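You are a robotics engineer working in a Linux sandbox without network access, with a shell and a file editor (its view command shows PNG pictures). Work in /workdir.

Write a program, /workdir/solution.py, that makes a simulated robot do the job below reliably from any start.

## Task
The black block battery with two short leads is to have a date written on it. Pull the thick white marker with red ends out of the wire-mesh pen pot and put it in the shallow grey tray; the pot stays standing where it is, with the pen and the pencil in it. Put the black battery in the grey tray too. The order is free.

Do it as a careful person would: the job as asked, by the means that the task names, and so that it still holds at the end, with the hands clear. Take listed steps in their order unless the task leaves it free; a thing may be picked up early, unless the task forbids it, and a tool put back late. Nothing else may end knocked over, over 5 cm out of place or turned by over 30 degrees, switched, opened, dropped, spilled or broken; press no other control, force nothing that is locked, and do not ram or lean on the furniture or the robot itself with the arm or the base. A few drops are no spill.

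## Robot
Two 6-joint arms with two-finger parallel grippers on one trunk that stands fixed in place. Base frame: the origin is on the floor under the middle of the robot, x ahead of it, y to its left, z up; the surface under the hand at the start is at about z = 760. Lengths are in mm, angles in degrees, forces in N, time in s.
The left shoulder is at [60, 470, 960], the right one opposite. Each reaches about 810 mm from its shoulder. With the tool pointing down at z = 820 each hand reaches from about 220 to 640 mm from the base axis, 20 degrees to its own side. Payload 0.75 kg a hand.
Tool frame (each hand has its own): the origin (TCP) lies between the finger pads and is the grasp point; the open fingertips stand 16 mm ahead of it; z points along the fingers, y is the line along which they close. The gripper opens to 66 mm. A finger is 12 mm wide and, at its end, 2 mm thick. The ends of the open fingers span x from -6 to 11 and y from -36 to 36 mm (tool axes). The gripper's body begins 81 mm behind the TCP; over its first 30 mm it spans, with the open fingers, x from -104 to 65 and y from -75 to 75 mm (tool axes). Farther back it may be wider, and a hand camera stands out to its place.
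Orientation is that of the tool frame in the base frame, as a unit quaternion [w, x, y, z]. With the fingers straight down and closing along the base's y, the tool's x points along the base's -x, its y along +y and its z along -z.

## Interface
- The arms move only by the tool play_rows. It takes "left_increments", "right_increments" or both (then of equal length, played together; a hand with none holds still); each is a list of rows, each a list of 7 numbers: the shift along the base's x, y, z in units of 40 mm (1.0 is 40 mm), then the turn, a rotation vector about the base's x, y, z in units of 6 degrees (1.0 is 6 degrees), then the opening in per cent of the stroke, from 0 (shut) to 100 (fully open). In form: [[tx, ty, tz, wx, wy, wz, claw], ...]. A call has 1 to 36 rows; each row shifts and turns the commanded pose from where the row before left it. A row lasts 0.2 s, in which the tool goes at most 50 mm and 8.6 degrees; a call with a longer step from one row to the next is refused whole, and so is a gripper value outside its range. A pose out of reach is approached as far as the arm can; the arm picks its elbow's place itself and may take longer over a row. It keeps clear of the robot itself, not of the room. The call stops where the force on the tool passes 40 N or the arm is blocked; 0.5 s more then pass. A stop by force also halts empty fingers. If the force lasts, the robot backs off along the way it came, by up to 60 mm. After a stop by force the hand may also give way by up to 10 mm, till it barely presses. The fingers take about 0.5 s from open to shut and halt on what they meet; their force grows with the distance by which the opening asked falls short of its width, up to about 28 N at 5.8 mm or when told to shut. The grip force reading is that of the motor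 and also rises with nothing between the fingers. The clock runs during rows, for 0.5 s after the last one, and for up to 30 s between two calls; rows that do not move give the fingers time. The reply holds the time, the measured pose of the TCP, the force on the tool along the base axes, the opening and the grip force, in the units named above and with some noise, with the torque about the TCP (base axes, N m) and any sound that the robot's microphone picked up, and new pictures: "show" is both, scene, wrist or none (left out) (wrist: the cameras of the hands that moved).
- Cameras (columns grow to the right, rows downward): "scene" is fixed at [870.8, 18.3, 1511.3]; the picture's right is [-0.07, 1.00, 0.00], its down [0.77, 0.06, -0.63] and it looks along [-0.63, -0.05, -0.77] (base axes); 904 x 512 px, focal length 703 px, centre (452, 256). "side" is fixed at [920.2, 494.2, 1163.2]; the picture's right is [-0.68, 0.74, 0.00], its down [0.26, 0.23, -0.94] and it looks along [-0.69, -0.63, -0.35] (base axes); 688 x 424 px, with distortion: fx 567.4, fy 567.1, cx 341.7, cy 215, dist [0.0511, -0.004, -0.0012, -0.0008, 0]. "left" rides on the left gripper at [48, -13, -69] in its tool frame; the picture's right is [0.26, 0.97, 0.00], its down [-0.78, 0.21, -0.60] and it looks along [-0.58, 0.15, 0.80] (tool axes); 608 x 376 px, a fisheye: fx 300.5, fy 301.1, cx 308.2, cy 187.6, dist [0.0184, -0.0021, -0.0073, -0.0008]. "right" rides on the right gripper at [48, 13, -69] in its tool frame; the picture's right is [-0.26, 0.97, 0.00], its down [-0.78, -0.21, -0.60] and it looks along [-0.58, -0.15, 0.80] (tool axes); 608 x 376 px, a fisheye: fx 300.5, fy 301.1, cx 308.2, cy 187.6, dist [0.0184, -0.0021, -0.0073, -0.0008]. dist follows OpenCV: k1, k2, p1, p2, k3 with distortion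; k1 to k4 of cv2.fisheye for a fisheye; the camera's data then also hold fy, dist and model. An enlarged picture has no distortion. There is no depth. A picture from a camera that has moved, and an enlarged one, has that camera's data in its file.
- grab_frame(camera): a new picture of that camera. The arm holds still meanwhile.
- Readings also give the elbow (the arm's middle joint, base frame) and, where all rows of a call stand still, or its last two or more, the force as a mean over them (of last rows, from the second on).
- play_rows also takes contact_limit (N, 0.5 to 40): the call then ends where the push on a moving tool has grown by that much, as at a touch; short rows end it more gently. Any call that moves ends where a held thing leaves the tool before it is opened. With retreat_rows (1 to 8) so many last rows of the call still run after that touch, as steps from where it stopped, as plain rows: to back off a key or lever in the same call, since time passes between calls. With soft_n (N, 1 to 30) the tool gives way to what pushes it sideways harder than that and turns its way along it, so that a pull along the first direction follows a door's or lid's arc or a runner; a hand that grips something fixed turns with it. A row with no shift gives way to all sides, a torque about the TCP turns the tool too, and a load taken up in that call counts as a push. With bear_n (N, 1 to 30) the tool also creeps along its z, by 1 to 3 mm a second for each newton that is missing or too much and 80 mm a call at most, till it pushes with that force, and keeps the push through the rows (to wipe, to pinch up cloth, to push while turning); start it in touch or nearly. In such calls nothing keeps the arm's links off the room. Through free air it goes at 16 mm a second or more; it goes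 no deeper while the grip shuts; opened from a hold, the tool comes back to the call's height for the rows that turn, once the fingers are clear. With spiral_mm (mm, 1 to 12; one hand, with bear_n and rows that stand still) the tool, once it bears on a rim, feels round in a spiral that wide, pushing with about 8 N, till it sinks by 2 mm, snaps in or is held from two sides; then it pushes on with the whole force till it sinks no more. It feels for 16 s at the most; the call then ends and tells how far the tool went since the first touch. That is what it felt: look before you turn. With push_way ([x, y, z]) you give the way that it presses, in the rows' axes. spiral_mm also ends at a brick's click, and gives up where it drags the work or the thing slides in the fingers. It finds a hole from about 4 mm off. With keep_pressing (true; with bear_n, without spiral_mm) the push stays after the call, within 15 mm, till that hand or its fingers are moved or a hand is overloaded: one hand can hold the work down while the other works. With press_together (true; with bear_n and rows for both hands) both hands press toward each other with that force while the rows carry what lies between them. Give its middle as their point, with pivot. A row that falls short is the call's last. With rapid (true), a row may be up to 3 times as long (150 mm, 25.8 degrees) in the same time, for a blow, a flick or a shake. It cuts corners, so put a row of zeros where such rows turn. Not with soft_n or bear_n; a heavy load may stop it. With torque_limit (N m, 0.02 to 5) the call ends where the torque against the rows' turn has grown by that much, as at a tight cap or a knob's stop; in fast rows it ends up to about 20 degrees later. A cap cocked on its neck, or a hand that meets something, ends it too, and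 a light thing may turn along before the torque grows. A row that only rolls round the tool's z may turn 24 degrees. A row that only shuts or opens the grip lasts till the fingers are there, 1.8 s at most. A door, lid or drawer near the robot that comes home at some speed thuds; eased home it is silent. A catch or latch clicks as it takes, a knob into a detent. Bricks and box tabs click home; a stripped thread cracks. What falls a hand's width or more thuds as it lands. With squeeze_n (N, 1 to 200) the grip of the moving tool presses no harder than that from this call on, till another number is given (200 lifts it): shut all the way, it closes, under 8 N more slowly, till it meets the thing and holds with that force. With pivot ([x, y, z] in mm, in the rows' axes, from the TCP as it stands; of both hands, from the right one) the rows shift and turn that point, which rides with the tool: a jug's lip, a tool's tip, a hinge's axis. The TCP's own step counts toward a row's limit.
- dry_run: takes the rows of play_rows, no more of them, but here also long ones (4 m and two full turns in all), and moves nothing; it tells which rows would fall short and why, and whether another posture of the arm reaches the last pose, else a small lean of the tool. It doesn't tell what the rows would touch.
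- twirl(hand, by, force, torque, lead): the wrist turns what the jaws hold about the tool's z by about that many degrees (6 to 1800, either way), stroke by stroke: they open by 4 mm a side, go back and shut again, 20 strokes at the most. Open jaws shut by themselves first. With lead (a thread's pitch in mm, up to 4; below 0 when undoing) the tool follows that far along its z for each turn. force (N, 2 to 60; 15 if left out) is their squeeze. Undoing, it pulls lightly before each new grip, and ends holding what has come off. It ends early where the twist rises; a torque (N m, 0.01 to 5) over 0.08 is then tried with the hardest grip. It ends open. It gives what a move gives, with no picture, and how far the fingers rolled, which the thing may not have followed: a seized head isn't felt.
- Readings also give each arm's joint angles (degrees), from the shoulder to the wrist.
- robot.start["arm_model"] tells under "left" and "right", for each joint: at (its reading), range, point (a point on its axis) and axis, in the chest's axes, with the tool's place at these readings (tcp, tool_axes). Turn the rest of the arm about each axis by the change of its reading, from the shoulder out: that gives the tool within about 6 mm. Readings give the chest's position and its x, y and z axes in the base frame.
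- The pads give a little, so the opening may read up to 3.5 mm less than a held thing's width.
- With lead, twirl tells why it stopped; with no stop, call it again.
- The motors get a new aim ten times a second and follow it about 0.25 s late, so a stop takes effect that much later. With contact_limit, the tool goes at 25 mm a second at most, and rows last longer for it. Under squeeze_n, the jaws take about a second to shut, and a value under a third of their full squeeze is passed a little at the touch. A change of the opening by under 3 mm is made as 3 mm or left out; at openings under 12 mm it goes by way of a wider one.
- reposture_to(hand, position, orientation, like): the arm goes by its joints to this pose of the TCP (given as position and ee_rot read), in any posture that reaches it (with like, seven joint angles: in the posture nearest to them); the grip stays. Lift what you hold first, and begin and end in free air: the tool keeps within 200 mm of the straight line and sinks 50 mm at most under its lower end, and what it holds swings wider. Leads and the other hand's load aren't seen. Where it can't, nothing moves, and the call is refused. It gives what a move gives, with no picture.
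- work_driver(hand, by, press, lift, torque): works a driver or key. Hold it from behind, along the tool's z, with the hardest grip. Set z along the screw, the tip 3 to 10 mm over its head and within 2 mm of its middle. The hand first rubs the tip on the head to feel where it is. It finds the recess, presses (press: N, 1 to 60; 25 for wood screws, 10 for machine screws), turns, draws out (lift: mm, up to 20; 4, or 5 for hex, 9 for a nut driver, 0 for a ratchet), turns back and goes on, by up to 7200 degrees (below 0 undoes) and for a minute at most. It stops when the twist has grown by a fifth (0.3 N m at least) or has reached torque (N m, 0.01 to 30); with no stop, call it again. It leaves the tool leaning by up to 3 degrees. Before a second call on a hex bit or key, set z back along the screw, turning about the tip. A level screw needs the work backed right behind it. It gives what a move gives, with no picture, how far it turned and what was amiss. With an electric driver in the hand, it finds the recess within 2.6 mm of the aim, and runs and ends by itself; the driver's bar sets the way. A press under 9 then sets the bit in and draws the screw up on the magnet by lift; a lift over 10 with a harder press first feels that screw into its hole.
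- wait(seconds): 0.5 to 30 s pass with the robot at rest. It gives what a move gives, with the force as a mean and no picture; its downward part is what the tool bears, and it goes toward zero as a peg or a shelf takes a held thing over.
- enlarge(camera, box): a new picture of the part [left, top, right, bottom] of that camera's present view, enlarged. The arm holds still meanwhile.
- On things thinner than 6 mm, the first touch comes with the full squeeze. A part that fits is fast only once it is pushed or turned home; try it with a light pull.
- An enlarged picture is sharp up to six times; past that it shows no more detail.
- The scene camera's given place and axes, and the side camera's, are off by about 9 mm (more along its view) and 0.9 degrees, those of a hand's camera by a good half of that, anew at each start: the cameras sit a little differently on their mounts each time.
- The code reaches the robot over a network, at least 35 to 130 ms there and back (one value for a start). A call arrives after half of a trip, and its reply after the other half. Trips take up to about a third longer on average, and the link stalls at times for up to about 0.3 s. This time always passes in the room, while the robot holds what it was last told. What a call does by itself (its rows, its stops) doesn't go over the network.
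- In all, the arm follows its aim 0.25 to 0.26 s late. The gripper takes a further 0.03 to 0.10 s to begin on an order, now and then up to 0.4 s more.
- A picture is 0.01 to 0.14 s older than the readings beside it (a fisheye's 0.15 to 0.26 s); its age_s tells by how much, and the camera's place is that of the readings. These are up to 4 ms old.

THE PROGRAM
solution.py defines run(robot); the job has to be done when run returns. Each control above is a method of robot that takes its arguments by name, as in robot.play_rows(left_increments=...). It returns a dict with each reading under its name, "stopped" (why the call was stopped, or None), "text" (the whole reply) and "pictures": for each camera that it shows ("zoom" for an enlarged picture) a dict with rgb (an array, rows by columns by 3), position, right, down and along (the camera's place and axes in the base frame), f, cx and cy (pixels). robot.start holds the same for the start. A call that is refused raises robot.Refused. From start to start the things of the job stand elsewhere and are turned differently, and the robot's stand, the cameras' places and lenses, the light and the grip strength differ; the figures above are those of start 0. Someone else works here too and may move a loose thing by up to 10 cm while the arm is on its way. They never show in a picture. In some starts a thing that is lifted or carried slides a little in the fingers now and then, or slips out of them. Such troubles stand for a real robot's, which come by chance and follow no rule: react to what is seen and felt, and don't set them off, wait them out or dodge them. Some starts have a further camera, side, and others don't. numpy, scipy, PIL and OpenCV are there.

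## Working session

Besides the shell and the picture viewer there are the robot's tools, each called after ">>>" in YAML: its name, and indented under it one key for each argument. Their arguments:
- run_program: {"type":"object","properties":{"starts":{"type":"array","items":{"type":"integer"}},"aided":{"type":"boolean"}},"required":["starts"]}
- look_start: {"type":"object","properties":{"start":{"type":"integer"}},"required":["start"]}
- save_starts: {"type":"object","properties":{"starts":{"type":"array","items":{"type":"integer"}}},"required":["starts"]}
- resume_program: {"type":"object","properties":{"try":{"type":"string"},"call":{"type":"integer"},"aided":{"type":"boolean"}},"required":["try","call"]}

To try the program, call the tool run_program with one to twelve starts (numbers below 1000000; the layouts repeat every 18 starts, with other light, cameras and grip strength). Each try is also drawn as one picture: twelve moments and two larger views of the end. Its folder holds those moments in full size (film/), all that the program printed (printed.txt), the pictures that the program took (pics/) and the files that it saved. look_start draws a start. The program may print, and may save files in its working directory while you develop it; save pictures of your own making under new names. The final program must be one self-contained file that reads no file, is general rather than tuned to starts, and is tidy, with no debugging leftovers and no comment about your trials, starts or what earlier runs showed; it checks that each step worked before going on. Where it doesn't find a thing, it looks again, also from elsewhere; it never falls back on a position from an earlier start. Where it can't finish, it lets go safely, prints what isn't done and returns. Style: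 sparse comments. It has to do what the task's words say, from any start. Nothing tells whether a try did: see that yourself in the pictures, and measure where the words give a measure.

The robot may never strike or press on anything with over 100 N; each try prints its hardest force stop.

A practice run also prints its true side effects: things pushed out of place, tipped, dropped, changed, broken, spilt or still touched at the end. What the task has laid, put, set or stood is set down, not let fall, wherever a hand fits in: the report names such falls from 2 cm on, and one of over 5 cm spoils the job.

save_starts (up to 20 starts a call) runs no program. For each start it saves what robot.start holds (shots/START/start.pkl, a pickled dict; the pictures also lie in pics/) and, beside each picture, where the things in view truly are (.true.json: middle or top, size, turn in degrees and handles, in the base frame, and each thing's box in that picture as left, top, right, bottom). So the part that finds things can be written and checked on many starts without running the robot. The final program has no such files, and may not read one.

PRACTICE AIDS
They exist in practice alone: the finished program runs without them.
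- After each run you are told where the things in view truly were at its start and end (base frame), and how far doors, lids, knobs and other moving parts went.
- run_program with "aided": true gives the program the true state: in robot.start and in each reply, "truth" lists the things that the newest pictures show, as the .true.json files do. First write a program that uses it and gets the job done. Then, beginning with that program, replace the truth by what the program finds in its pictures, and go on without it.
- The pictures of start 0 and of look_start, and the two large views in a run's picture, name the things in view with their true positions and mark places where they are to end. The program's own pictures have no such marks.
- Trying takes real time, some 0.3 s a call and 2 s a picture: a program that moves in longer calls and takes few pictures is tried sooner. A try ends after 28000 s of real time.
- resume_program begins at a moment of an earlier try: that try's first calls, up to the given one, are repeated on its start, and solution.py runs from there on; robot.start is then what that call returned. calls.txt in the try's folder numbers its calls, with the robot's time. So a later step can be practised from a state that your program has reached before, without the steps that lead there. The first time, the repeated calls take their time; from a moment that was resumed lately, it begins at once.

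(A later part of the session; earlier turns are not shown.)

```bash
cd /workdir && wc -l src/*.py && cat src/d_arm.py
```

```text
  165 src/a_view.py
   64 src/b_fit.py
  320 src/c_find.py
  248 src/d_arm.py
  178 src/e_plan.py
  371 src/f_job.py
 1346 total


UPPER_ARM, FOREARM, HAND = 305.8, 300.1, 199.7
REACH = 585  # of the wrist; farther out, the joints' friction reads as a force that stops the arm
STROKE = 66.0
DOWN = np.diag([-1.0, 1.0, -1.0])
PAD = 2.5
FINGER = np.array([(PAD + side * x, y, z) for side in (-1, 1)
                   for x, y, z in ((4.9, 0.3, 16.8), (4.9, 2.1, 16.8), (15, 2.7, -15), (10.5, 18.2, -15))])
KNUCKLE = grid((-28, 32), (4, 32), (-45,))


class Setback(Exception):
    """A step did not work; the table has to be looked at again."""


def hand_boxes(opening):
    """The hand as boxes (lowest and highest corner) in the tool frame, mirrored in y."""
    y = opening / 2
    return np.array([((-5, y, 8), (10, y + 6, 16.5)), ((-10, y, -3), (15, y + 12, 8)), ((-16, y, -20), (21, y + 21, -3)),
                     ((-26, y, -70), (30, y + 30, -20)), ((-21, 0, -99), (21, 76, -70)), ((20, 0, -95), (66, 28, -62)),
                     ((-110, 0, -135), (-20, 28, -85)), ((-35, 0, -230), (33, 42, -88))], float)


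def body_box(kind):
    return np.array([(-0.5, 0, -0.5), (0.5, 0.5, 0.5)])[None] * kind.size


def clearance(poses, boxes, points):
    local = np.float32(apply(inv(poses), points))
    local[..., 1] = np.abs(local[..., 1])
    beyond = (np.maximum(np.maximum(low - local, local - high), 0) for low, high in np.float32(boxes))
    return np.sqrt(np.min([np.einsum("...i,...i", gap, gap).min(-1) for gap in beyond], 0))


def lowest(poses, boxes):
    corners = np.concatenate([grid((low[0], high[0]), (-high[1], high[1]), (low[2], high[2])) for low, high in boxes])
    return apply(poses, corners)[..., 2].min(-1)


def distance_to_line(points, start, end):
    span = (end - start)[..., None, :]
    offset = points - start[..., None, :]
    along = np.clip((offset * span).sum(-1) / ((span ** 2).sum(-1) + 1e-9), 0, 1)
    return norm(offset - along[..., None] * span, axis=-1)


def backed(poses, distance):
    return poses @ pose([0, 0, -distance])


def raised(poses, distance):
    return pose(distance * UP) @ poses


def turn_between(start, end):
    return Rotation.from_matrix(end[..., :3, :3] @ np.swapaxes(start[..., :3, :3], -1, -2)).as_rotvec(degrees=True)


def path(start, goal, shares, vias=(), spin=0):
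    """Poses at these shares of the way, which swing the tool's z over and roll about it."""
    corners = np.array([start[:3, 3], *vias, goal[:3, 3]])
    run = np.append(0, np.cumsum(norm(np.diff(corners, axis=0), axis=1) + 1e-6))
    centres = np.stack([np.interp(shares * run[-1], run, column) for column in corners.T], 1)
    change = start[:3, :3].T @ goal[:3, :3]
    hinge, swing = unit(np.cross(UP, change[:, 2])), np.degrees(np.arccos(np.clip(change[2, 2], -1, 1)))
    rest = turn(hinge, -swing) @ change
    roll = bearing_of(rest[:, 0]) + spin
    return pose(centres, start[:3, :3] @ turn(hinge, shares * swing) @ turn(UP, shares * roll))


class Arm:
    def __init__(self, robot, side):
        self.robot, self.side = robot, side
        self.shoulder = np.add(robot.start["chest position"], robot.start["arm_model"][side]["point"][1])
        self.opening, self.held, self.engaged, self.rise = STROKE, None, False, 0.0
        self.mount, self.mount_support, self.white = np.zeros(3), 0.0, None
        self.note(robot.start)

    def note(self, reply):
        w, x, y, z = reply[self.side + "_ee_rot"]
        self.pose = pose(reply[self.side + "_position"] + self.rise * UP, Rotation.from_quat([x, y, z, w]).as_matrix())
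        self.width = reply[self.side + "_gripper_width"]
        self.leaning = reply[self.side + "_force"][2] > 11
        self.stopped, self.pictures = reply["stopped"], reply.get("pictures")

    def correct_height(self, change):
        """The hand is truly this much higher than was thought."""
        change = np.clip(self.rise + change, -25, 25) - self.rise
        self.rise += change
        self.pose = raised(self.pose, change)
        return change

    def grounded(self, seen, height):
        """A thing's known height tells how far the hand truly is above its reading."""
        return seen.moved(self.correct_height(height - seen.centre[2]) * UP)

    def posture(self, poses):
        """The elbow, the wrist, the wrist's three angles and the slack (mm or degrees) to the nearest limit."""
        wrist = backed(poses, HAND)[..., :3, 3]
        span = wrist - self.shoulder
        reach = norm(span, axis=-1)
        rise, bearing = np.degrees(np.arcsin(span[..., 2] / reach)), bearing_of(span)
        cosine = (UPPER_ARM ** 2 + reach ** 2 - FOREARM ** 2) / (2 * UPPER_ARM * reach)
        upper = rise + np.degrees(np.arccos(cosine.clip(-1, 1)))
        elbow = self.shoulder + UPPER_ARM * (turn(UP, bearing) @ turn(LEFT, -upper))[..., 0]
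        fall = np.degrees(np.arccos(unit(wrist - elbow)[..., 2]))
        hand = np.swapaxes(turn(UP, bearing) @ turn(LEFT, fall), -1, -2) @ poses[..., :3, :3]
        twist, bend, roll = angles = np.degrees([np.arctan2(hand[..., 1, 2], hand[..., 0, 2]),
                                                 np.arccos(hand[..., 2, 2].clip(-1, 1)),
                                                 np.arctan2(hand[..., 2, 1], -hand[..., 2, 0])])
        slack = np.min([REACH - reach, reach - 200, 3 * (upper - 9), 2 * (bend - 12), 2 * (125 - bend),
                        150 - np.abs(twist), 172 - np.abs(roll), 130 - np.abs(bearing)], 0)
        return elbow, wrist, angles, slack

    def slack(self, poses):
        return self.posture(poses)[3]

    def gaps(self, poses, obstacles, opening, held=None):
        """The room that the hand, the forearm and a held thing have to each obstacle."""
        elbow, wrist = self.posture(poses)[:2]
        gaps = []
        for points in obstacles:
            gap = np.minimum(clearance(poses, hand_boxes(opening), points),
                             distance_to_line(points, elbow, wrist).min(-1) - 40)
            gaps.append(np.minimum(gap, clearance(poses @ held.pose, body_box(held.kind), points)) if held else gap)
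        return np.array(gaps)

    def bottom(self, poses):
        hand = lowest(poses, hand_boxes(max(self.opening, self.width)))
        return np.minimum(hand, lowest(poses @ self.held.pose, body_box(self.held.kind))) if self.held else hand

    def play(self, poses, rest=1, **options):
        """Go through the poses, by steps from where the hand is measured to be."""
        poses = np.concatenate([self.pose[None], poses, *[poses[-1:]] * rest])
        claw = np.full((len(poses) - 1, 1), 100 * self.opening / STROKE)
        rows = np.hstack([np.diff(poses[:, :3, 3], axis=0) / 40, turn_between(poses[:-1], poses[1:]) / 6, claw])
        for part in np.array_split(rows, -(-len(rows) // 36)):
            self.note(self.robot.play_rows(**{self.side + "_increments": part.tolist()}, **options))
            trace(self, poses[-1])  # DEBUG
            if self.stopped:
                break
        if self.held and self.width < self.held.kind.size[2] / 2:
            name, self.held = self.held.kind.name, None
            raise Setback(f"the {name} has slipped out of the fingers")

    def move(self, goal, step=20, vias=(), spin=0, **options):
        coarse = path(self.pose, goal, np.linspace(0, 1, 25), vias, spin)
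        length = norm(np.diff(coarse[:, :3, 3], axis=0), axis=1).sum()
        angle = norm(turn_between(coarse[:-1], coarse[1:]), axis=1).sum()
        times = np.linspace(0, 1, 2 + int(max(length / step, angle / 5.5)))[1:]
        self.play(path(self.pose, goal, times - np.sin(2 * np.pi * times) / 15, vias, spin), **options)

    def settle(self, goal, within=3.0, tries=3, **how):
        """Move, and make up for what the soft joints leave short."""
        for _ in range(tries):
            self.move(goal, **how)
            if self.stopped:
                raise Setback(f"the {self.side} arm was stopped on its way")
            there = norm(goal[:3, 3] - self.pose[:3, 3]) < within and norm(turn_between(goal, self.pose)) < within + 1
            if there or self.leaning:
                break
            how = {}
        if norm(goal[:3, 3] - self.pose[:3, 3]) > 35:
            raise Setback(f"the {self.side} arm did not get there")

    def travel(self, goal, obstacles, within=10.0):
        """Go by the shortest way that leaves room; a held thing is kept low."""
        a, b = self.pose[:3, 3], goal[:3, 3]
        ways = [[(a + b) / 2 + offset] for offset in grid(*[range(-160, 161, 80)] * 2, (0, 60))]
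        ways += [[[*a[:2], z], [*b[:2], z]] for z in max(a[2], b[2]) + np.array([0, 50, 100, 160, 230])]
        shares = np.linspace(0, 1, 28)
        cheapest, choice = np.inf, None
        for vias, spin in product(ways, (0, -360, 360)):
            poses = path(self.pose, goal, shares, vias, spin)
            _, _, angles, slack = self.posture(poses)
            if np.abs(np.diff(angles)).max() > 60 or slack.min() < min(0, slack[0], slack[-1]) - 2:
                continue
            cost = norm(np.diff(poses[:, :3, 3], axis=0), axis=1).sum() + bool(self.held) * 3 * (poses[:, 2, 3] - TABLE).mean()
            if cost < cheapest:
                gaps = self.gaps(poses, obstacles, max(self.opening, self.width), self.held)
                gaps = np.vstack([gaps, self.bottom(poses) - TABLE])
                wanted = np.minimum(35, np.minimum(gaps[:, :1] + 250 * shares, gaps[:, -1:] + 250 * (1 - shares)))
                cost += (np.maximum(wanted - gaps, 0).max(1) ** 2).sum()
                if cost < cheapest:
                    cheapest, choice = cost, {"vias": vias, "spin": spin}
        debug("travel", self.side, a.round(), b.round(), round(cheapest, 0), choice and (np.round(choice["vias"]).tolist(), choice["spin"]))  # DEBUG
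        if choice:
            self.settle(goal, within, step=28, **choice)
        else:
            self.reposture(goal)

    def reposture(self, goal):
        """Go by the joints, high over the table, where rows cannot turn the wrist round."""
        self.move(raised(self.pose, max(0, TABLE + 300 - self.pose[2, 3])))
        over = raised(goal, max(0, TABLE + 300 - goal[2, 3]))
        x, y, z, w = Rotation.from_matrix(over[:3, :3]).as_quat().tolist()
        self.note(self.robot.reposture_to(hand=self.side, position=over[:3, 3].tolist(), orientation=[w, x, y, z]))
        self.settle(goal, 10)

    def feel_down(self):
        """Creep down till the hand, or what it holds, touches; tell whether it does."""
        while self.bottom(self.pose) > TABLE - 35:
            before = self.pose[2, 3]
            self.play(self.pose[None], rest=14, bear_n=3, push_way=[0, 0, -1])
            if before - self.pose[2, 3] < 8:
                return True
        return False

    def set_down(self, goal):
        """Lower what is held till it touches; tell whether that was about where it should."""
        self.settle(raised(goal, 26), 5, 2, step=8)
        touched = self.feel_down()
        debug("above", round(self.pose[2, 3] - goal[2, 3], 1))  # DEBUG
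        return touched and self.pose[2, 3] - goal[2, 3] < 18

    def release(self, opening):
        """Ease off before opening, so that the fingertips drag nothing along."""
        self.held, self.engaged = None, False
        self.play(raised(self.pose, 14)[None])
        self.grip(min(opening, STROKE))
        self.move(raised(self.pose, 100), step=15)

    def grip(self, opening):
        self.opening = opening
        self.play(self.pose[None], rest=2)

    def fingers(self, shape, mount):
        """Both fingers in the base frame, as a camera sees them that sits this far off its given place."""
        return [apply(self.pose, (shape + [0, self.width / 2, 0]) * [1, side, 1] - mount) for side in (-1, 1)]

    def look(self):
        """A view of the hand camera, whose place on the hand is trued up by the fingers in it."""
        self.play(self.pose[None], rest=0, show="wrist")
        picture = self.pictures[self.side]
        view = View(picture, shift=self.rise * UP)
        if self.white is None or view.white.sum() > self.white.sum():
            self.white = view.white
        if self.mount_support < 0.55 and self.width > 40:
            for guess in [np.zeros(3), *grid((-6, 6), (-4, 4), (-6, 6))]:
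                change, support = fit(view, view.dark, lambda by: self.fingers(FINGER, guess + by), (6, 6, 6), 6, 0.15)
                if support > self.mount_support:
                    self.mount, self.mount_support = guess + change, support
            debug("mount", self.side, self.mount.round(1), round(self.mount_support, 2))  # DEBUG
        view = View(picture, self.white, self.pose[:3, :3] @ self.mount + self.rise * UP)
        for finger in self.fingers(FINGER, 0) + self.fingers(np.vstack([FINGER[FINGER[:, 2] < 0], KNUCKLE]), 0):
            view.free &= ~ndimage.binary_dilation(view.area(finger), iterations=4)
        return view
```

```bash
cd /workdir && cat src/f_job.py
```

```text
ROUNDS = 12
CLOSE_UP = {"spread": (12, 12, 8, 3, 3, 10), "least_seen": 0.7}


def yaw_between(thing, seen):
    return 0.0 if thing.upright else (bearing_of(seen.axis) - bearing_of(thing.axis) + 90) % 180 - 90


def displacement(thing, seen):
    """The shift and the turn about the vertical that take a thing to where it is seen."""
    return pose(seen.centre, turn(UP, yaw_between(thing, seen))) @ pose(-thing.centre)


def plausible(thing):
    return thing is not None and thing.score > 0.6 * thing.kind.sure


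def at_pot(thing, pot):
    ends = apply(thing.pose, [-20 * AHEAD, 20 * AHEAD]) * (1, 1, 0)
    return pot is not None and distance_to_line(pot.centre * (1, 1, 0), *ends).min() < 40


class Job:
    def __init__(self, robot):
        self.robot = robot
        self.arms = [Arm(robot, side) for side in ("left", "right")]
        self.cameras = [name for name in ("scene", "side") if name in robot.start["pictures"]]
        self.eyes = [np.array(robot.start["pictures"][name]["position"], float) for name in self.cameras]
        self.things, self.laid, self.mistakes, self.failed_grips = {}, {}, [], []
        self.bare, self.attempt, self.setbacks = np.zeros((0, 3)), None, {BATTERY: 0, MARKER: 0}

    def other(self, arm):
        return self.arms[arm is self.arms[0]]

    def fixed_view(self, camera):
        return View(self.robot.grab_frame(camera=camera)["pictures"][camera])

    def enlarged(self, camera, view, point, radius):
        middle, half = view.project(point), radius * view.scale(point)
        box = np.clip([middle - half, middle + half], 0, view.size).round().astype(int)
        if camera is None or (box[1] - box[0]).min() < 16:
            return view
        return View(self.robot.enlarge(camera=camera, box=box.ravel().tolist())["pictures"]["zoom"], view.white)

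    def views(self):
        """The fixed cameras; then these again with the arms aside; then the hand cameras over the table."""
        for again in (False, True):
            if again and not any([self.park(arm) for arm in self.arms]):
                break
            for camera in self.cameras:
                view = self.fixed_view(camera)
                if camera == "scene":
                    self.bare = bare_places(view)
                yield camera, view
        middle = self.work_points().mean(0)
        for arm in sorted(self.arms, key=lambda arm: apart(arm.shoulder, middle)):
            self.park(self.other(arm))
            towards = bearing_of(middle - arm.shoulder)
            for bearing, radius in ((towards, 430), (towards + 30, 430), (towards - 30, 430), (towards, 300)):
                arm.opening = STROKE
                spot = arm.shoulder + radius * heading(bearing) + 50 * UP
                arm.travel(pose(spot, turn(UP, bearing) @ turn(LEFT, -20) @ DOWN), obstacles(self.things), 30)
                yield None, arm.look()

    def doubts(self, thing):
        """How often a hand has failed to find the thing about here."""
        return sum(other.kind is thing.kind and apart(other.centre, thing.centre) < 40 for other in self.mistakes)

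    def checked(self, camera, view, guess):
        """A candidate, judged anew in an enlarged picture, or else by how sharply the hand camera shows it."""
        near = self.enlarged(camera, view, guess.centre, guess.kind.size[0] / 2 + 26)
        if near is view:
            guess = guess.scored(min(1.0, view.scale(guess.centre)))
        elif guess.kind is BATTERY:
            guess = battery_at(near, guess.centre)
        else:
            guess = judged_marker(near, guess, spread=(6, 6, 4, 3, 3, 4))
        laid = self.laid.get(guess.kind)
        return guess.scored(1.3 if laid and apart(guess.centre, laid.centre) < 60 else 1)

    def sightings(self, camera, view, wanted):
        """The best candidate of each kind in one view."""
        pot, seen = best(find_pots(view)), []
        if plausible(pot) and wanted & {POT, MARKER}:
            near = self.enlarged(camera, view, pot.centre + 30 * UP, 105)
            pot = best([pot, judged_pot(near, pot, 8)])
            seen += [*pens_in_pot(near, pot), *filter(plausible, [marker_in_pot(near, pot)])]
        seen += filter(plausible, [pot, find_tray(view)])
        pot = pot if pot and pot.score > 0.45 else self.things.get(POT)
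        for kind, find in ((BATTERY, find_batteries), (MARKER, find_lying_markers)):
            if kind not in wanted or any(thing.kind is kind and thing.score > kind.sure for thing in seen):
                continue
            guesses = [guess for guess in find(view, **({} if camera else CLOSE_UP)) if not at_pot(guess, pot)]
            for guess in sorted(guesses, key=lambda guess: -guess.score)[:3]:
                if guess.score > 0.15 and plausible(guess := self.checked(camera, view, guess)):
                    seen.append(guess.scored(0.75 ** max(0, self.doubts(guess) - 1)))
                    if seen[-1].score > 0.85:
                        break
        debug("seen", camera, *map(show, seen))  # DEBUG
        return {thing.kind: thing for thing in sorted(seen, key=lambda thing: thing.score)}

    def survey(self):
        """Find everything afresh.

        Each camera is a little off, so later views are laid over the first, and what stands in the pot goes with the pot.
        """
        found, things, wanted = {}, {}, {TRAY, POT, BATTERY, MARKER, PEN, PENCIL}
        for camera, view in self.views():
            seen = self.sightings(camera, view, wanted)
            shifts = [found[kind].centre - seen[kind].centre for kind in (POT, TRAY) if kind in seen and kind not in wanted]
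            shift = next((shift for shift in shifts if norm(shift) < 70), 0)
            for kind in wanted & seen.keys():
                thing = seen[kind].moved(-seen[POT].centre if seen[kind].upright else shift)
                found[kind] = best(filter(None, [found.get(kind), thing]))
            things = {kind: thing.moved(found[POT].centre) if thing.upright else thing for kind, thing in found.items()}
            wanted -= {kind for kind, thing in found.items() if thing.score > kind.sure}
            self.things.update(things)
            if wanted <= {PEN, PENCIL}:
                break
        self.things = things

    def work_points(self):
        return np.array([thing.centre for thing in self.things.values() if not thing.upright] or grid([420], (-200, 0, 200), [TABLE]))

    def park(self, arm):
        goal = parking(arm, self.work_points(), self.eyes)
        if np.allclose(goal, arm.pose) or norm(goal[:3, 3] - arm.pose[:3, 3]) < 40:
            return False
        arm.travel(goal, obstacles(self.things), 30)
        return True

    def stowed(self, kind):
        thing, tray = self.things.get(kind), self.things.get(TRAY)
        return bool(thing and tray and inside(tray, thing.pose, kind) > -8)

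    def rest(self, grip, held, to_tray):
        return rest(grip.arm, held, grip.level, self.things, None if to_tray else self.bare)

    def plan(self, thing, ready=None):
        """The easiest grip, and whether it takes the thing to the tray or only to where the other arm takes over."""
        cheapest, choice = np.inf, None
        detour = 45 * (1 + (thing.kind is MARKER) + 2 * (thing.kind in self.laid))
        for arm in self.arms:
            def effort(grip):
                failures, changed = sum(map(grip.like, self.failed_grips)), ready is not None and not grip.like(ready)
                return grip.cost + 0.03 * norm(turn_between(arm.pose, grip.pose)) + 25 * max(0, failures - 1) + 50 * changed

            options = sorted(grips(arm, thing, self.things)[:600], key=effort)
            for to_tray in (True, False):
                for grip in options[:80 if to_tray else 20]:
                    cost = effort(grip) + (0 if to_tray else detour)
                    if cost < cheapest:
                        cost += self.rest(grip, squeezed(thing, grip.pose), to_tray)[0]
                        if cost < cheapest:
                            cheapest, choice = cost, (grip, to_tray)
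        if not choice:
            raise Setback(f"the {thing.kind.name} is out of reach")
        debug("plan", choice[0].arm.side, "cost", round(choice[0].cost), round(cheapest), "tray" if choice[1] else "relay",  # DEBUG
              choice[0].pose[:3, 3].round(), "z", choice[0].pose[:3, 2].round(2), "y", choice[0].pose[:3, 1].round(2))  # DEBUG
        return choice

    def shift_all(self, shift):
        self.things = {kind: thing.moved(shift * (1, 1, 0)) for kind, thing in self.things.items()}
        self.bare = self.bare + shift * (1, 1, 0)

    def seek(self, arm, thing):
        """Find the thing in the hand camera. Only there is its place known closely enough to grip it."""
        view = arm.look()
        if thing.kind is BATTERY:
            guesses = [levelled(guess) for guess in find_batteries(view, **CLOSE_UP)]
        elif thing.upright:
            guesses = find_plugs(view, thing)
        else:
            guesses = find_lying_markers(view, yaws=bearing_of(thing.axis) + np.arange(-21, 22, 3), **CLOSE_UP)
        debug("seek", *map(show, guesses))  # DEBUG
        # The cameras disagree, but a big difference more likely means that the thing has been moved.
        reach, yaw = (75, 90) if self.doubts(thing) else (40, 25)
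        seen = best(guess.scored(1 - apart(guess.centre, thing.centre) / 400) for guess in guesses
                    if apart(guess.centre, thing.centre) < reach and abs(yaw_between(thing, guess)) <= yaw)
        if not seen or seen.score < 0.28:
            self.mistakes.append(thing)
            raise Setback(f"the {thing.kind.name} is not where it was seen")
        ground = FLOOR if seen.upright else TABLE
        seen = arm.grounded(seen, seen.centre[2] + ground - lowest(seen.pose, body_box(seen.kind)))
        self.shift_all(seen.centre - thing.centre)
        self.things[thing.kind] = seen

    def track(self, arm, thing):
        """Find the thing again from close by, and tell how it lies off its expected pose."""
        view = arm.look()
        if thing.kind is BATTERY:
            seen = battery_about(view, thing, 12, **CLOSE_UP)
        elif thing.upright:
            seen = best([judged_plug(view, thing, 8), *find_plugs(view, thing)])
        else:
            judged = partial(judged_marker, view, reach=7, spread=(8, 8, 5, 2, 2, 4), least_seen=0.5)
            seen = best(judged(thing.moved(shift)) for shift in grid((0, -8, 8), (0, -8, 8), [0]))
        debug("track", show(seen), (seen.centre - thing.centre).round(1), turn_between(thing.pose, seen.pose).round(1))  # DEBUG
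        if not plausible(seen) or norm(seen.centre - thing.centre) > 22:
            raise Setback(f"the {thing.kind.name} is not before the fingers")
        return displacement(thing, arm.grounded(seen, thing.centre[2]))

    def approach(self, kind):
        """Bring a hand before the thing, and choose the grip by what it sees there."""
        grip, to_tray = self.plan(self.things[kind])
        for _ in range(4):
            self.attempt = aim = grip
            self.park(self.other(aim.arm))
            aim.arm.opening = STROKE
            aim.arm.travel(vantage(aim.pose, self.things[kind]), obstacles(self.things))
            self.seek(aim.arm, self.things[kind])
            grip, to_tray = self.plan(self.things[kind], aim)
            if grip.like(aim) and norm((grip.pose - aim.pose)[:3, 3]) < 45:
                return grip, to_tray
        raise Setback(f"the {kind.name} does not keep its place")

    def pick(self, kind, grip):
        arm, thing = grip.arm, self.things[kind]
        goal, leeway = (grip.pose, (5, 4.5, 4.5)) if thing.upright else (raised(grip.pose, 8), (6, 4.5, 9))
        arm.opening, arm.engaged = GRIP_OPENING, True
        arm.settle(backed(goal, 75), 8)
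        arm.settle(backed(goal, 40), 4)
        for attempt in range(4):
            change = self.track(arm, thing)
            self.shift_all(apply(change, thing.centre[None])[0] - thing.centre)
            goal, thing = change @ goal, replace(thing, pose=change @ thing.pose)
            miss = (inv(arm.pose) @ goal)[:3, 3]
            debug("miss", miss.round(1))  # DEBUG
            if (np.abs(miss) < leeway).all() or arm.leaning or attempt == 3:
                break
            arm.settle(goal, 3.5, step=8)
        if (np.abs(miss) > 2 * np.array(leeway)).any():
            raise Setback(f"the fingers did not get round the {kind.name}")
        if not thing.upright:
            arm.feel_down()
            debug("touch", round(arm.bottom(arm.pose) - TABLE, 1), "rise", round(arm.rise, 1))  # DEBUG
            arm.correct_height(TABLE - arm.bottom(arm.pose))
        arm.grip(0)
        debug("width", arm.width)  # DEBUG
        if not 0.65 < arm.width / kind.size[1] < 1.3:
            raise Setback(f"the fingers did not close on the {kind.name}")
        arm.held = squeezed(thing, arm.pose)
        self.laid.pop(kind, None)
        if thing.upright:
            self.draw_out(arm, thing)
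        else:
            arm.settle(raised(arm.pose, 45), 12)
        del self.things[kind]

    def draw_out(self, arm, marker):
        """Lift in short steps, so that the soft arm keeps its line and the cap passes clear of the rim."""
        way, start = unit(marker.axis + UP), arm.pose
        start = pose(4 * unit((self.things[POT].centre - marker.centre) * (1, 1, 0))) @ start
        for _ in range(10):
            risen = (arm.pose - start)[:3, 3] @ way
            if risen > POT_RIM - FLOOR + 22:
                return
            arm.settle(pose((risen + 25) * way) @ start, 30, step=12)
        raise Setback("the marker does not come out of the pot")

    def held_seen(self, arm, view):
        """The marker is long, so it matters if it has slid or swung in the fingers."""
        if arm.held.kind is MARKER:
            held = Thing(MARKER, arm.pose @ arm.held.pose)
            seen = best(judged_marker(view, held.moved(slide * held.axis, swing * arm.pose[:3, 1]), spread=(5,) * 6, least_seen=0.5)
                        for slide, swing in grid((0, -8, -16), (0, -12, 12)))
            debug("held", round(seen.score, 2), ((inv(arm.pose) @ seen.pose - arm.held.pose)[:3, 3]).round(1),  # DEBUG
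                  (turn_between(held.pose, seen.pose) @ arm.pose[:3, :3]).round(1))  # DEBUG
            if seen.score > MARKER.sure:
                arm.held = squeezed(seen, arm.pose)

    def tray_seen(self, arm, view):
        """Check the tray from the hand; where that fails, from the fixed cameras."""
        tray = self.things[TRAY]
        view.free &= ~ndimage.binary_dilation(view.area(apply(arm.pose @ arm.held.pose, block(*arm.held.kind.size))), iterations=10)
        seen = best(judged_tray(view, tray.moved(shift), 15, spread=(12, 12, 5, 3, 3, 4), least_seen=0.25)
                    .scored(1 - norm(shift) / 110) for shift in grid((0, -20, 20), (0, -20, 20), [0]))
        debug("tray", show(seen), (seen.centre - tray.centre).round(1), turn_between(tray.pose, seen.pose).round(1))  # DEBUG
        if seen.score > 0.45 and apart(seen.centre, tray.centre) < 35:
            self.shift_all(arm.grounded(seen, tray.centre[2]).centre - tray.centre)
            self.things[TRAY] = self.things[TRAY].moved(0, turn_between(tray.pose, seen.pose) * UP)
            return True
        for camera in self.cameras:
            seen = find_tray(self.fixed_view(camera))
            debug("tray", camera, seen and show(seen))  # DEBUG
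            if seen and seen.score > 0.4:
                if apart(seen.centre, tray.centre) < 35:
                    return True
                self.things[TRAY] = seen
                break
        return False

    def lay(self, grip, to_tray):
        arm, held, kind, tray = grip.arm, grip.arm.held, grip.arm.held.kind, self.things[TRAY]
        goal = self.rest(grip, held, to_tray)[1]
        if goal is None:
            raise Setback(f"there is no room for the {kind.name}")
        arm.travel(raised(goal, 50), obstacles(self.things))
        view = arm.look()
        self.held_seen(arm, view)
        if to_tray and not self.tray_seen(arm, view):
            raise Setback("the tray is not where it was seen")
        goal = self.things[TRAY].pose @ inv(tray.pose) @ goal @ held.pose @ inv(arm.held.pose)
        debug("goal", goal[:3, 3].round(), (goal @ arm.held.pose)[:3, 3].round(), "z", goal[:3, 2].round(2), arm.slack(goal).round())  # DEBUG
        arm.settle(raised(goal, 42), 6)
        if not arm.set_down(goal):
            arm.move(raised(goal, 60))
            raise Setback(f"the {kind.name} did not come to rest where it should")
        self.things[kind] = self.laid[kind] = Thing(kind, arm.pose @ arm.held.pose)
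        arm.release(release_opening(kind))

    def place(self, grip, to_tray):
        """Where the tray fails again and again, the thing goes on the table, to be taken anew."""
        for attempt in range(5):
            try:
                return self.lay(grip, to_tray and attempt < 3)
            except Setback as setback:
                if not grip.arm.held or attempt == 4:
                    raise
                print(f"Trying again: {setback}")

    def retire(self, arm):
        """Set down whatever is held, draw the open hand back and take the arm aside."""
        with suppress(Setback, self.robot.Refused):
            if arm.held:
                arm.feel_down()
        with suppress(Setback, self.robot.Refused):
            if arm.engaged:
                arm.release(max(arm.opening, arm.width + 16))
            self.park(arm)

    def due(self, kind):
        """What has fallen into the tray is taken up again and set down properly."""
        return not self.stowed(kind) or kind not in self.laid and self.setbacks[kind] < 4

    def work(self):
        searches = 0
        for _ in range(ROUNDS):
            kind = self.attempt = None
            for arm in self.arms:
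                self.retire(arm)
            try:
                self.survey()
                due = list(filter(self.due, self.setbacks))
                ready = [kind for kind in due if {kind, TRAY, POT} <= self.things.keys()]
                searches += not ready
                if not due or searches > 1:
                    return
                if ready:
                    kind = min(ready, key=lambda kind: self.setbacks[kind] // 3)
                    grip, to_tray = self.approach(kind)
                    self.pick(kind, grip)
                    self.place(grip, to_tray)
            except (Setback, self.robot.Refused) as setback:
                print(f"Trying again: {setback}")
                if kind:
                    self.setbacks[kind] += 1
                if self.attempt:
                    self.failed_grips.append(self.attempt)


def run(robot):
    robot = watched(robot)  # DEBUG
    job = Job(robot)
    job.work()
    for arm in job.arms:
        job.retire(arm)
    undone = [kind.name for kind in (BATTERY, MARKER) if not job.stowed(kind)]
    print(f"Not done: the tray does not hold the {' or the '.join(undone)}." if undone else "Both lie in the tray.")
```

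```bash
cd /workdir && cat src/e_plan.py; cat build.py; cat dev/dbg.py; cat dev/ed.py
```

```text
GRIP_OPENING = 48.0
SHELF = grid([150, 185], range(-600, 601, 20), [835])


@dataclass(frozen=True)
class Grip:
    """A tool pose on a thing, and the tool's axes that set the thing down level."""
    arm: Arm
    pose: np.ndarray
    level: np.ndarray
    cost: float

    def like(self, other):
        return self.arm is other.arm and norm(turn_between(self.pose, other.pose)) < 22


def surface(thing):
    """Points that stand for a thing as an obstacle; a pot's reach up round its pens."""
    length, width, height = np.array(thing.kind.size) / 2
    if thing.kind is POT:
        rings = [(40, z) for z in (-45, -20, 5, 30, 49)] + [(42, 75), (42, 100), (44, 126), (22, 126)]
        return thing.centre + np.concatenate([radius * heading(np.arange(0, 360, 15)) + z * UP for radius, z in rings])
    if thing.kind is TRAY:
        top = grid(np.linspace(-length, length, 21), np.linspace(-width, width, 16), [height])
        return apply(thing.pose, top[(np.abs(top[:, :2]) > (length - 1, width - 1)).any(1)])
    return apply(thing.pose, grid(np.linspace(-length, length, int(length / 6) + 1), (-width, width), (-height, height)))


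def obstacles(things, *but):
    return [SHELF] + [surface(thing) for kind, thing in things.items() if kind not in but]


def obstacles_round(thing, things):
    """Only a hand that takes the marker out of the pot may go in among the pens."""
    if not thing.upright:
        return obstacles(things, thing.kind, PEN, PENCIL)
    pot = surface(things[POT])
    return obstacles(things, MARKER, POT) + [pot[pot[:, 2] < POT_RIM + 1]]


def lack(values, wanted):
    return np.maximum(wanted - values, 0)


def tool_axes(closing, pitch):
    """The fingers close along these lines, and point down but for a pitch about them."""
    pointing = (turn(closing, pitch) @ unit(closing * closing[:, 2:] - UP)[..., None])[..., 0]
    return np.stack([np.cross(closing, pointing), closing, pointing], -1)


def grips_from_above(thing):
    """Tool poses on a thing that lies on its side, their levelled axes and costs."""
    bearings = bearing_of(thing.axis) + np.array([-90, 90])
    skews, shifts = (range(-24, 25, 12), (0, -8, 8)) if thing.kind is BATTERY else ((0,), range(-45, 46, 15))
    bearing, skew, roll, pitch, shift = grid(bearings, skews, range(-16, 17, 8), range(-40, 41, 8), shifts).T
    axes = tool_axes(unit(heading(bearing + skew) + np.tan(np.radians(roll))[:, None] * UP), pitch)
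    poses = pose(thing.centre + shift[:, None] * thing.axis, axes) @ pose([-PAD, 0, -9])
    underside = thing.centre[2] + shift * thing.axis[2] - thing.kind.size[2] / 2
    poses[:, 2, 3] += underside + 2.5 - lowest(poses, hand_boxes(GRIP_OPENING)[:1])
    slope = np.degrees(np.arcsin(thing.axis[2]))
    cost = np.abs([skew, roll, pitch, shift]).T @ (0.9, 1.2, 0.3, 34 / thing.kind.size[0]) + lack(32 - np.abs(pitch), 0)
    return poses, turn(unit(np.cross(UP, thing.axis)), slope) @ axes, cost


def grips_from_beside(marker):
    """Tool poses across the top of a standing marker, the axes that lay it flat, foot first, and costs."""
    spin, pitch, depth = grid(range(0, 360, 10), range(-80, 81, 6), (15, 19, 23)).T
    closing = turn(marker.axis, spin) @ marker.pose[:3, 1]
    axes = tool_axes(closing, pitch)
    slant = np.degrees(np.arccos(-axes[:, :, 2] @ marker.axis))
    poses = pose(marker.centre + (MARKER.size[0] / 2 - depth)[:, None] * marker.axis, axes) @ pose([-PAD, 0, -6])
    up = -unit(axes[:, :, 2] + np.cos(np.radians(slant))[:, None] * marker.axis)
    flat = np.stack([np.broadcast_to(marker.axis, up.shape), np.cross(up, marker.axis), up], 1)
    cost = 40 * np.abs(closing[:, 2]) + 0.3 * np.abs(slant - 66) + 1.5 * (23 - depth)
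    usable = (slant > 50) & (slant < 85) & (np.abs(closing[:, 2]) < 0.45)
    return poses[usable], (turn(LEFT, -4) @ flat @ axes)[usable], cost[usable]


def grips(arm, thing, things):
    """The grips that the arm can take, the easiest first."""
    poses, levels, cost = grips_from_beside(thing) if thing.upright else grips_from_above(thing)
    lift = 140 if thing.upright else 50
    slack = np.min([arm.slack(stage) for stage in (poses, backed(poses, 110), raised(poses, lift))], 0)
    able = slack > 3
    if not able.any():
        return []
    poses, levels, cost = poses[able], levels[able], cost[able] + 0.8 * lack(slack[able], 25)
    gaps = np.min([arm.gaps(backed(poses, back), obstacles_round(thing, things), GRIP_OPENING) for back in (0, 40, 80, 120)], 0)
    cost += (0.8 * lack(gaps, 28) + 3 * lack(gaps, 7) + 100 * (gaps < 1)).sum(0)
    return [Grip(arm, poses[i], levels[i], cost[i]) for i in np.argsort(cost)]


def vantage(tool, thing):
    """A pose short of a grip, from which the hand camera has the thing in view."""
    middle = (inv(tool) @ thing.pose)[0, 3]
    return tool @ pose([middle + 58 if thing.kind is MARKER and not thing.upright else 15, 0, -110])


def squeezed(thing, tool):
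    """The thing in the tool frame, once the pads have lined it up between them."""
    held = Thing(thing.kind, inv(tool) @ thing.pose)
    held = held.moved(0, unit(np.cross(LEFT, held.axis)) * np.degrees(np.arcsin(held.axis[1])))
    return held.moved(-held.centre[1] * LEFT)


def inside(tray, poses, kind):
    """How far the thing at these poses keeps within the tray's walls."""
    corners = apply(inv(tray.pose) @ poses, block(*kind.size))
    return (TRAY_FLOOR - np.abs(corners[..., :2])).min((-1, -2))


def release_opening(kind):
    return kind.size[1] + 14


def rest(arm, held, level, things, bare=None):
    """The cost and tool pose of the best way to set the held thing down.

    That is in the tray, or else at one of the bare places, where the other arm can take it.
    """
    tray, kind = things[TRAY], held.kind
    to_tray = bare is None
    if to_tray:
        places = apply(tray.pose, grid(range(-70, 71, 14), range(-48, 49, 12), [0]))
    else:
        places = bare[apart(bare, arm.shoulder) < 700]
        places = places[np.argsort(apart(places, arm.shoulder * (1, -1, 1)))[:150]]
    turns = pose(axes=turn(UP, np.arange(0, 360, 7.5)) @ level)
    turns[:, :2, 3] = -(turns @ held.pose)[:, :2, 3]
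    bottom = np.minimum(lowest(turns @ held.pose, body_box(kind)) + 4 * (kind is MARKER), lowest(turns, hand_boxes(kind.size[1])))
    turns[:, 2, 3] = (FLOOR if to_tray else TABLE) - bottom
    poses = (pose(places * (1, 1, 0))[:, None] @ turns).reshape(-1, 4, 4)
    slack = np.minimum(arm.slack(poses), arm.slack(raised(poses, 60)))
    cost = 0.8 * lack(slack, 25) + np.where(slack > 3, 0, np.inf)
    if to_tray:
        margin = inside(tray, poses @ held.pose, kind)
        cost += 1.2 * lack(margin, 26) + np.where(margin > 8, 0, np.inf)
        if kind is BATTERY:
            cost += lack(np.abs((inv(tray.pose) @ poses @ held.pose)[:, :2, 3]), (45, 32)) @ (0.2, 0.6)
    else:
        cost += 0.6 * lack(550, apart((poses @ held.pose)[:, :3, 3], arm.shoulder * (1, -1, 1)))
    around = [surface(tray), *obstacles(things, kind, TRAY)]
    found = np.inf, None
    for batch in np.array_split(np.argsort(cost), len(cost) // 100 + 1):
        if not len(batch) or cost[batch[0]] >= found[0]:
            break
        gaps = arm.gaps(poses[batch], around, release_opening(kind), held)
        total = cost[batch] + (0.8 * lack(gaps, 24) + 3 * lack(gaps, 8) + 100 * (gaps < 1)).sum(0)
        total += 0.4 * lack(gaps[1:].min(0), 42)
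        if total.min() < found[0]:
            found = total.min(), poses[batch[total.argmin()]]
    return found


def bare_places(view):
    white = (view.level > 0.7) & ~((view.bluish > 0.08) & tray_grey(view))
    bare = share(from_above(view, white, TABLE), norm(STENCIL, axis=-1) < 50) > 0.97
    return PLAN[::4, ::4][bare[::4, ::4]]


def crowding(arm, poses, points, eyes):
    """How much the arm at these poses is in the way of work at the points, and of the cameras' sight of them."""
    elbow, wrist = arm.posture(poses)[:2]
    bracket = apply(poses, [[-85, 0, -110]])[:, 0]
    body = np.stack([(arm.shoulder + elbow) / 2, elbow, (elbow + wrist) / 2, wrist, bracket, poses[:, :3, 3]], 1)
    cost = 3 * lack(apart(body[:, :, None], points).min((1, 2)), 330)
    for weight, eye in zip((3, 1), eyes):
        cost += weight * np.mean([lack(distance_to_line(body, eye, point).min(1), 130) for point in points], 0)
    return cost


def parking(arm, points, eyes):
    bearings = np.sign(arm.shoulder[1]) * np.arange(-30.0, 91, 15)
    spots = pose(arm.shoulder + 250 * heading(bearings) + 70 * UP, turn(UP, bearings) @ DOWN)
    poses = np.concatenate([arm.pose[None], spots])
    return poses[np.argmin(crowding(arm, poses, points, eyes) + 0.03 * norm(poses[:, :3, 3] - arm.pose[:3, 3], axis=1))]
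import glob,sys
s=''.join(open(f).read() for f in sorted(glob.glob('/workdir/src/*.py')))
if 'final' in sys.argv: s=''.join(l for l in s.splitlines(True) if not l.rstrip().endswith('# DEBUG'))
else: s+=open('/workdir/dev/dbg.py').read()+f'\n_MODE = {sys.argv[-1]!r}\n'
open('/workdir/solution.py','w').write(s)


# ---- practice only
import pickle as _pickle, time as _time
_LOG = []
_STATE = {}
np.set_printoptions(suppress=True, linewidth=200)


_print = print


def _note(*a):
    with open("trace.txt", "a") as f:
        _print(*a, file=f)


def print(*a):
    _print(f"[{len(_LOG)}]", *a)
    _note(f"[{len(_LOG)}] !!", *a)


def debug(*a):
    _note(f"[{len(_LOG)}]", *a)


def show(t):
    yaw = np.degrees(np.arctan2(t.axis[1], t.axis[0]))
    return f"{t.kind.name}({t.centre[0]:.0f},{t.centre[1]:.0f},{t.centre[2]:.0f} yaw{yaw:.0f} el{np.degrees(np.arcsin(np.clip(t.axis[2], -1, 1))):.0f} s{t.score:.2f})"


def trace(arm, goal):
    r = _STATE.get("last")
    if r and not r.get("pictures"):
        _note(f"   [{len(_LOG)}] t{r['time']} {arm.side} at", arm.pose[:3, 3].round(1), "err", (arm.pose - goal)[:3, 3].round(1), turn_between(goal, arm.pose).round(1),
              "F", r[arm.side + "_force"], "w", arm.width, "sl", arm.slack(arm.pose).round(), (arm.stopped or "").replace("the force on the tool changed by as much as was asked; the commanded pose now", "TOUCH")[:60], *[l for l in r["text"].splitlines() if "sound" in l or "hear" in l])


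class watched:
    def __init__(self, robot):
        self._robot, self.start, self.Refused = robot, robot.start, robot.Refused
        self._known = {}
        self._keep("start", {}, robot.start)

    def _keep(self, name, args, r):
        slim = {k: v for k, v in r.items() if k != "pictures"}
        slim["pictures"] = {c: {k: v for k, v in p.items() if k != "rgb"} for c, p in r.get("pictures", {}).items()}
        with open("log.pkl", "ab") as f:
            _pickle.dump((name, args, slim), f)
        _STATE["last"] = r
        if "left_gripper_width" in r:
            _STATE["read"] = r
        _STATE.setdefault("seed", int(r["pictures"]["scene"]["position"][0] * 10) if name == "start" else 0)
        truth = r.get("truth") or []
        for t in truth.get("things", []) if isinstance(truth, dict) else truth:
            if t["name"] in ("torch battery", "marker pen", "pen pot", "parts tray") and "centre" in t:
                c = np.array(t["centre"])
                if norm(c - self._known.get(t["name"], 0)) > 2:
                    self._known[t["name"]] = c
                    _note(f"      TRUE {t['name']}", c, "yaw", t.get("yaw"), "tilt", t.get("tilt"))

    def __getattr__(self, name):
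        def call(**args):
            if _MODE == "slip" and name == "play_rows":
                args = _inject(args)
            r = getattr(self._robot, name)(**args)
            _LOG.append(name)
            self._keep(name, args, r)
            return r
        return call


def _inject(args):
    key = [k for k in args if k.endswith("increments")][0]
    side, rows, last = key.split("_")[0], args[key], _STATE["read"]
    rng = np.random.default_rng(abs(_STATE["seed"]))
    lo, hi, n = (12, 18, rng.integers(2, 11)) if rng.random() < 0.3 else (19, 24, rng.integers(1, 12))
    if _STATE.get("slipped") or len(rows) < 2 or "bear_n" in args or not (rows[0][6] == 0 and lo < last[side + "_gripper_width"] < hi):
        return args
    _STATE["n"] = _STATE.get("n", 0) + 1 + (len(rows) > 7)
    if _STATE["n"] >= n * (1 if lo < 15 else 0.6):
        cut = int(rng.random() * len(rows)) + 1
        _STATE["slipped"] = True
        _note("INJECT", lo, n, cut, len(rows))
        return {key: rows[:cut] + [[0] * 6 + [55]] * 4 + [[0] * 7] * 4}
    return args
def sub(f,a,b):
    f='/workdir/src/'+{'a':'a_view','b':'b_fit','c':'c_find','d':'d_arm','e':'e_plan','f':'f_job'}[f]+'.py'
    s=open(f).read(); assert s.count(a)==1,(f,a,s.count(a)); open(f,'w').write(s.replace(a,b))
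```

```bash
cd /workdir && ls runs | tr '\n' ' ' | cut -c1-3000; echo; grep -l "slipped" runs/0*/trace.txt | while read f; do if ! grep -q INJECT $f; then echo == $f; grep -B3 "slipped" $f | cut -c1-260; fi; done
```

```text
003_start0 004_start0 009_start0 010_start0 011_start1 011_start2 011_start3 011_start4 011_start5 011_start6 012_start3 013_start1 013_start3 013_start7 013_start8 013_start9 014_start10 014_start11 014_start12 014_start13 014_start14 014_start15 014_start16 014_start17 015_start12 015_start14 015_start16 015_start36 015_start69 015_start76 015_start87 015_start95 016_start16 016_start200 016_start201 016_start202 016_start203 016_start204 016_start205 016_start206 016_start207 016_start208 017_start203 017_start205 017_start206 017_start207 017_start209 017_start210 017_start211 017_start212 018_start212 018_start213 018_start214 018_start215 018_start216 018_start217 018_start218 018_start219 019_start212 019_start216 019_start217 019_start218 019_start220 019_start221 019_start222 019_start223 020_start222 020_start224 020_start225 020_start226 020_start227 020_start228 020_start229 020_start230 020_start231 020_start232 

== runs/013_start3/trace.txt
[15] travel right [ 483. -227.  821.] [348.  14. 826.] 797.0 ([[256.0, -186.0, 824.0]], 0)
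      TRUE torch battery [310.  24. 770.] yaw 125.0 tilt 180
   [16] t28.1 right at [355.5  13.1 843.3] err [ 7.4 -1.1 16.8] [ 2.1 -0.6 -0.3] F [3.5, 5.7, 0.5] w 0.0 sl 35.0 stopped in row 17 (right hand): the held thing left the tool
[16] !! Trying again: the battery has slipped out of the fingers
== runs/017_start210/trace.txt
   [46] t93.0 left at [310.5 -93.4 791.4] err [ -0.9   9.6 -32.4] [2.7 0.9 0.1] F [1.2, -5.2, -8.9] w 21.0 sl 43.0 
      TRUE torch battery [ 322. -121.  770.] yaw -79.0 tilt 0
   [47] t95.0 left at [ 314.3 -103.8  823. ] err [ 2.9 -0.8 -0.8] [0.3 0.3 0.1] F [-4.6, 8.8, -0.2] w 0.0 sl 38.0 stopped in row 3 (left hand): the held thing left the tool; 
[47] !! Trying again: the battery has slipped out of the fingers
```

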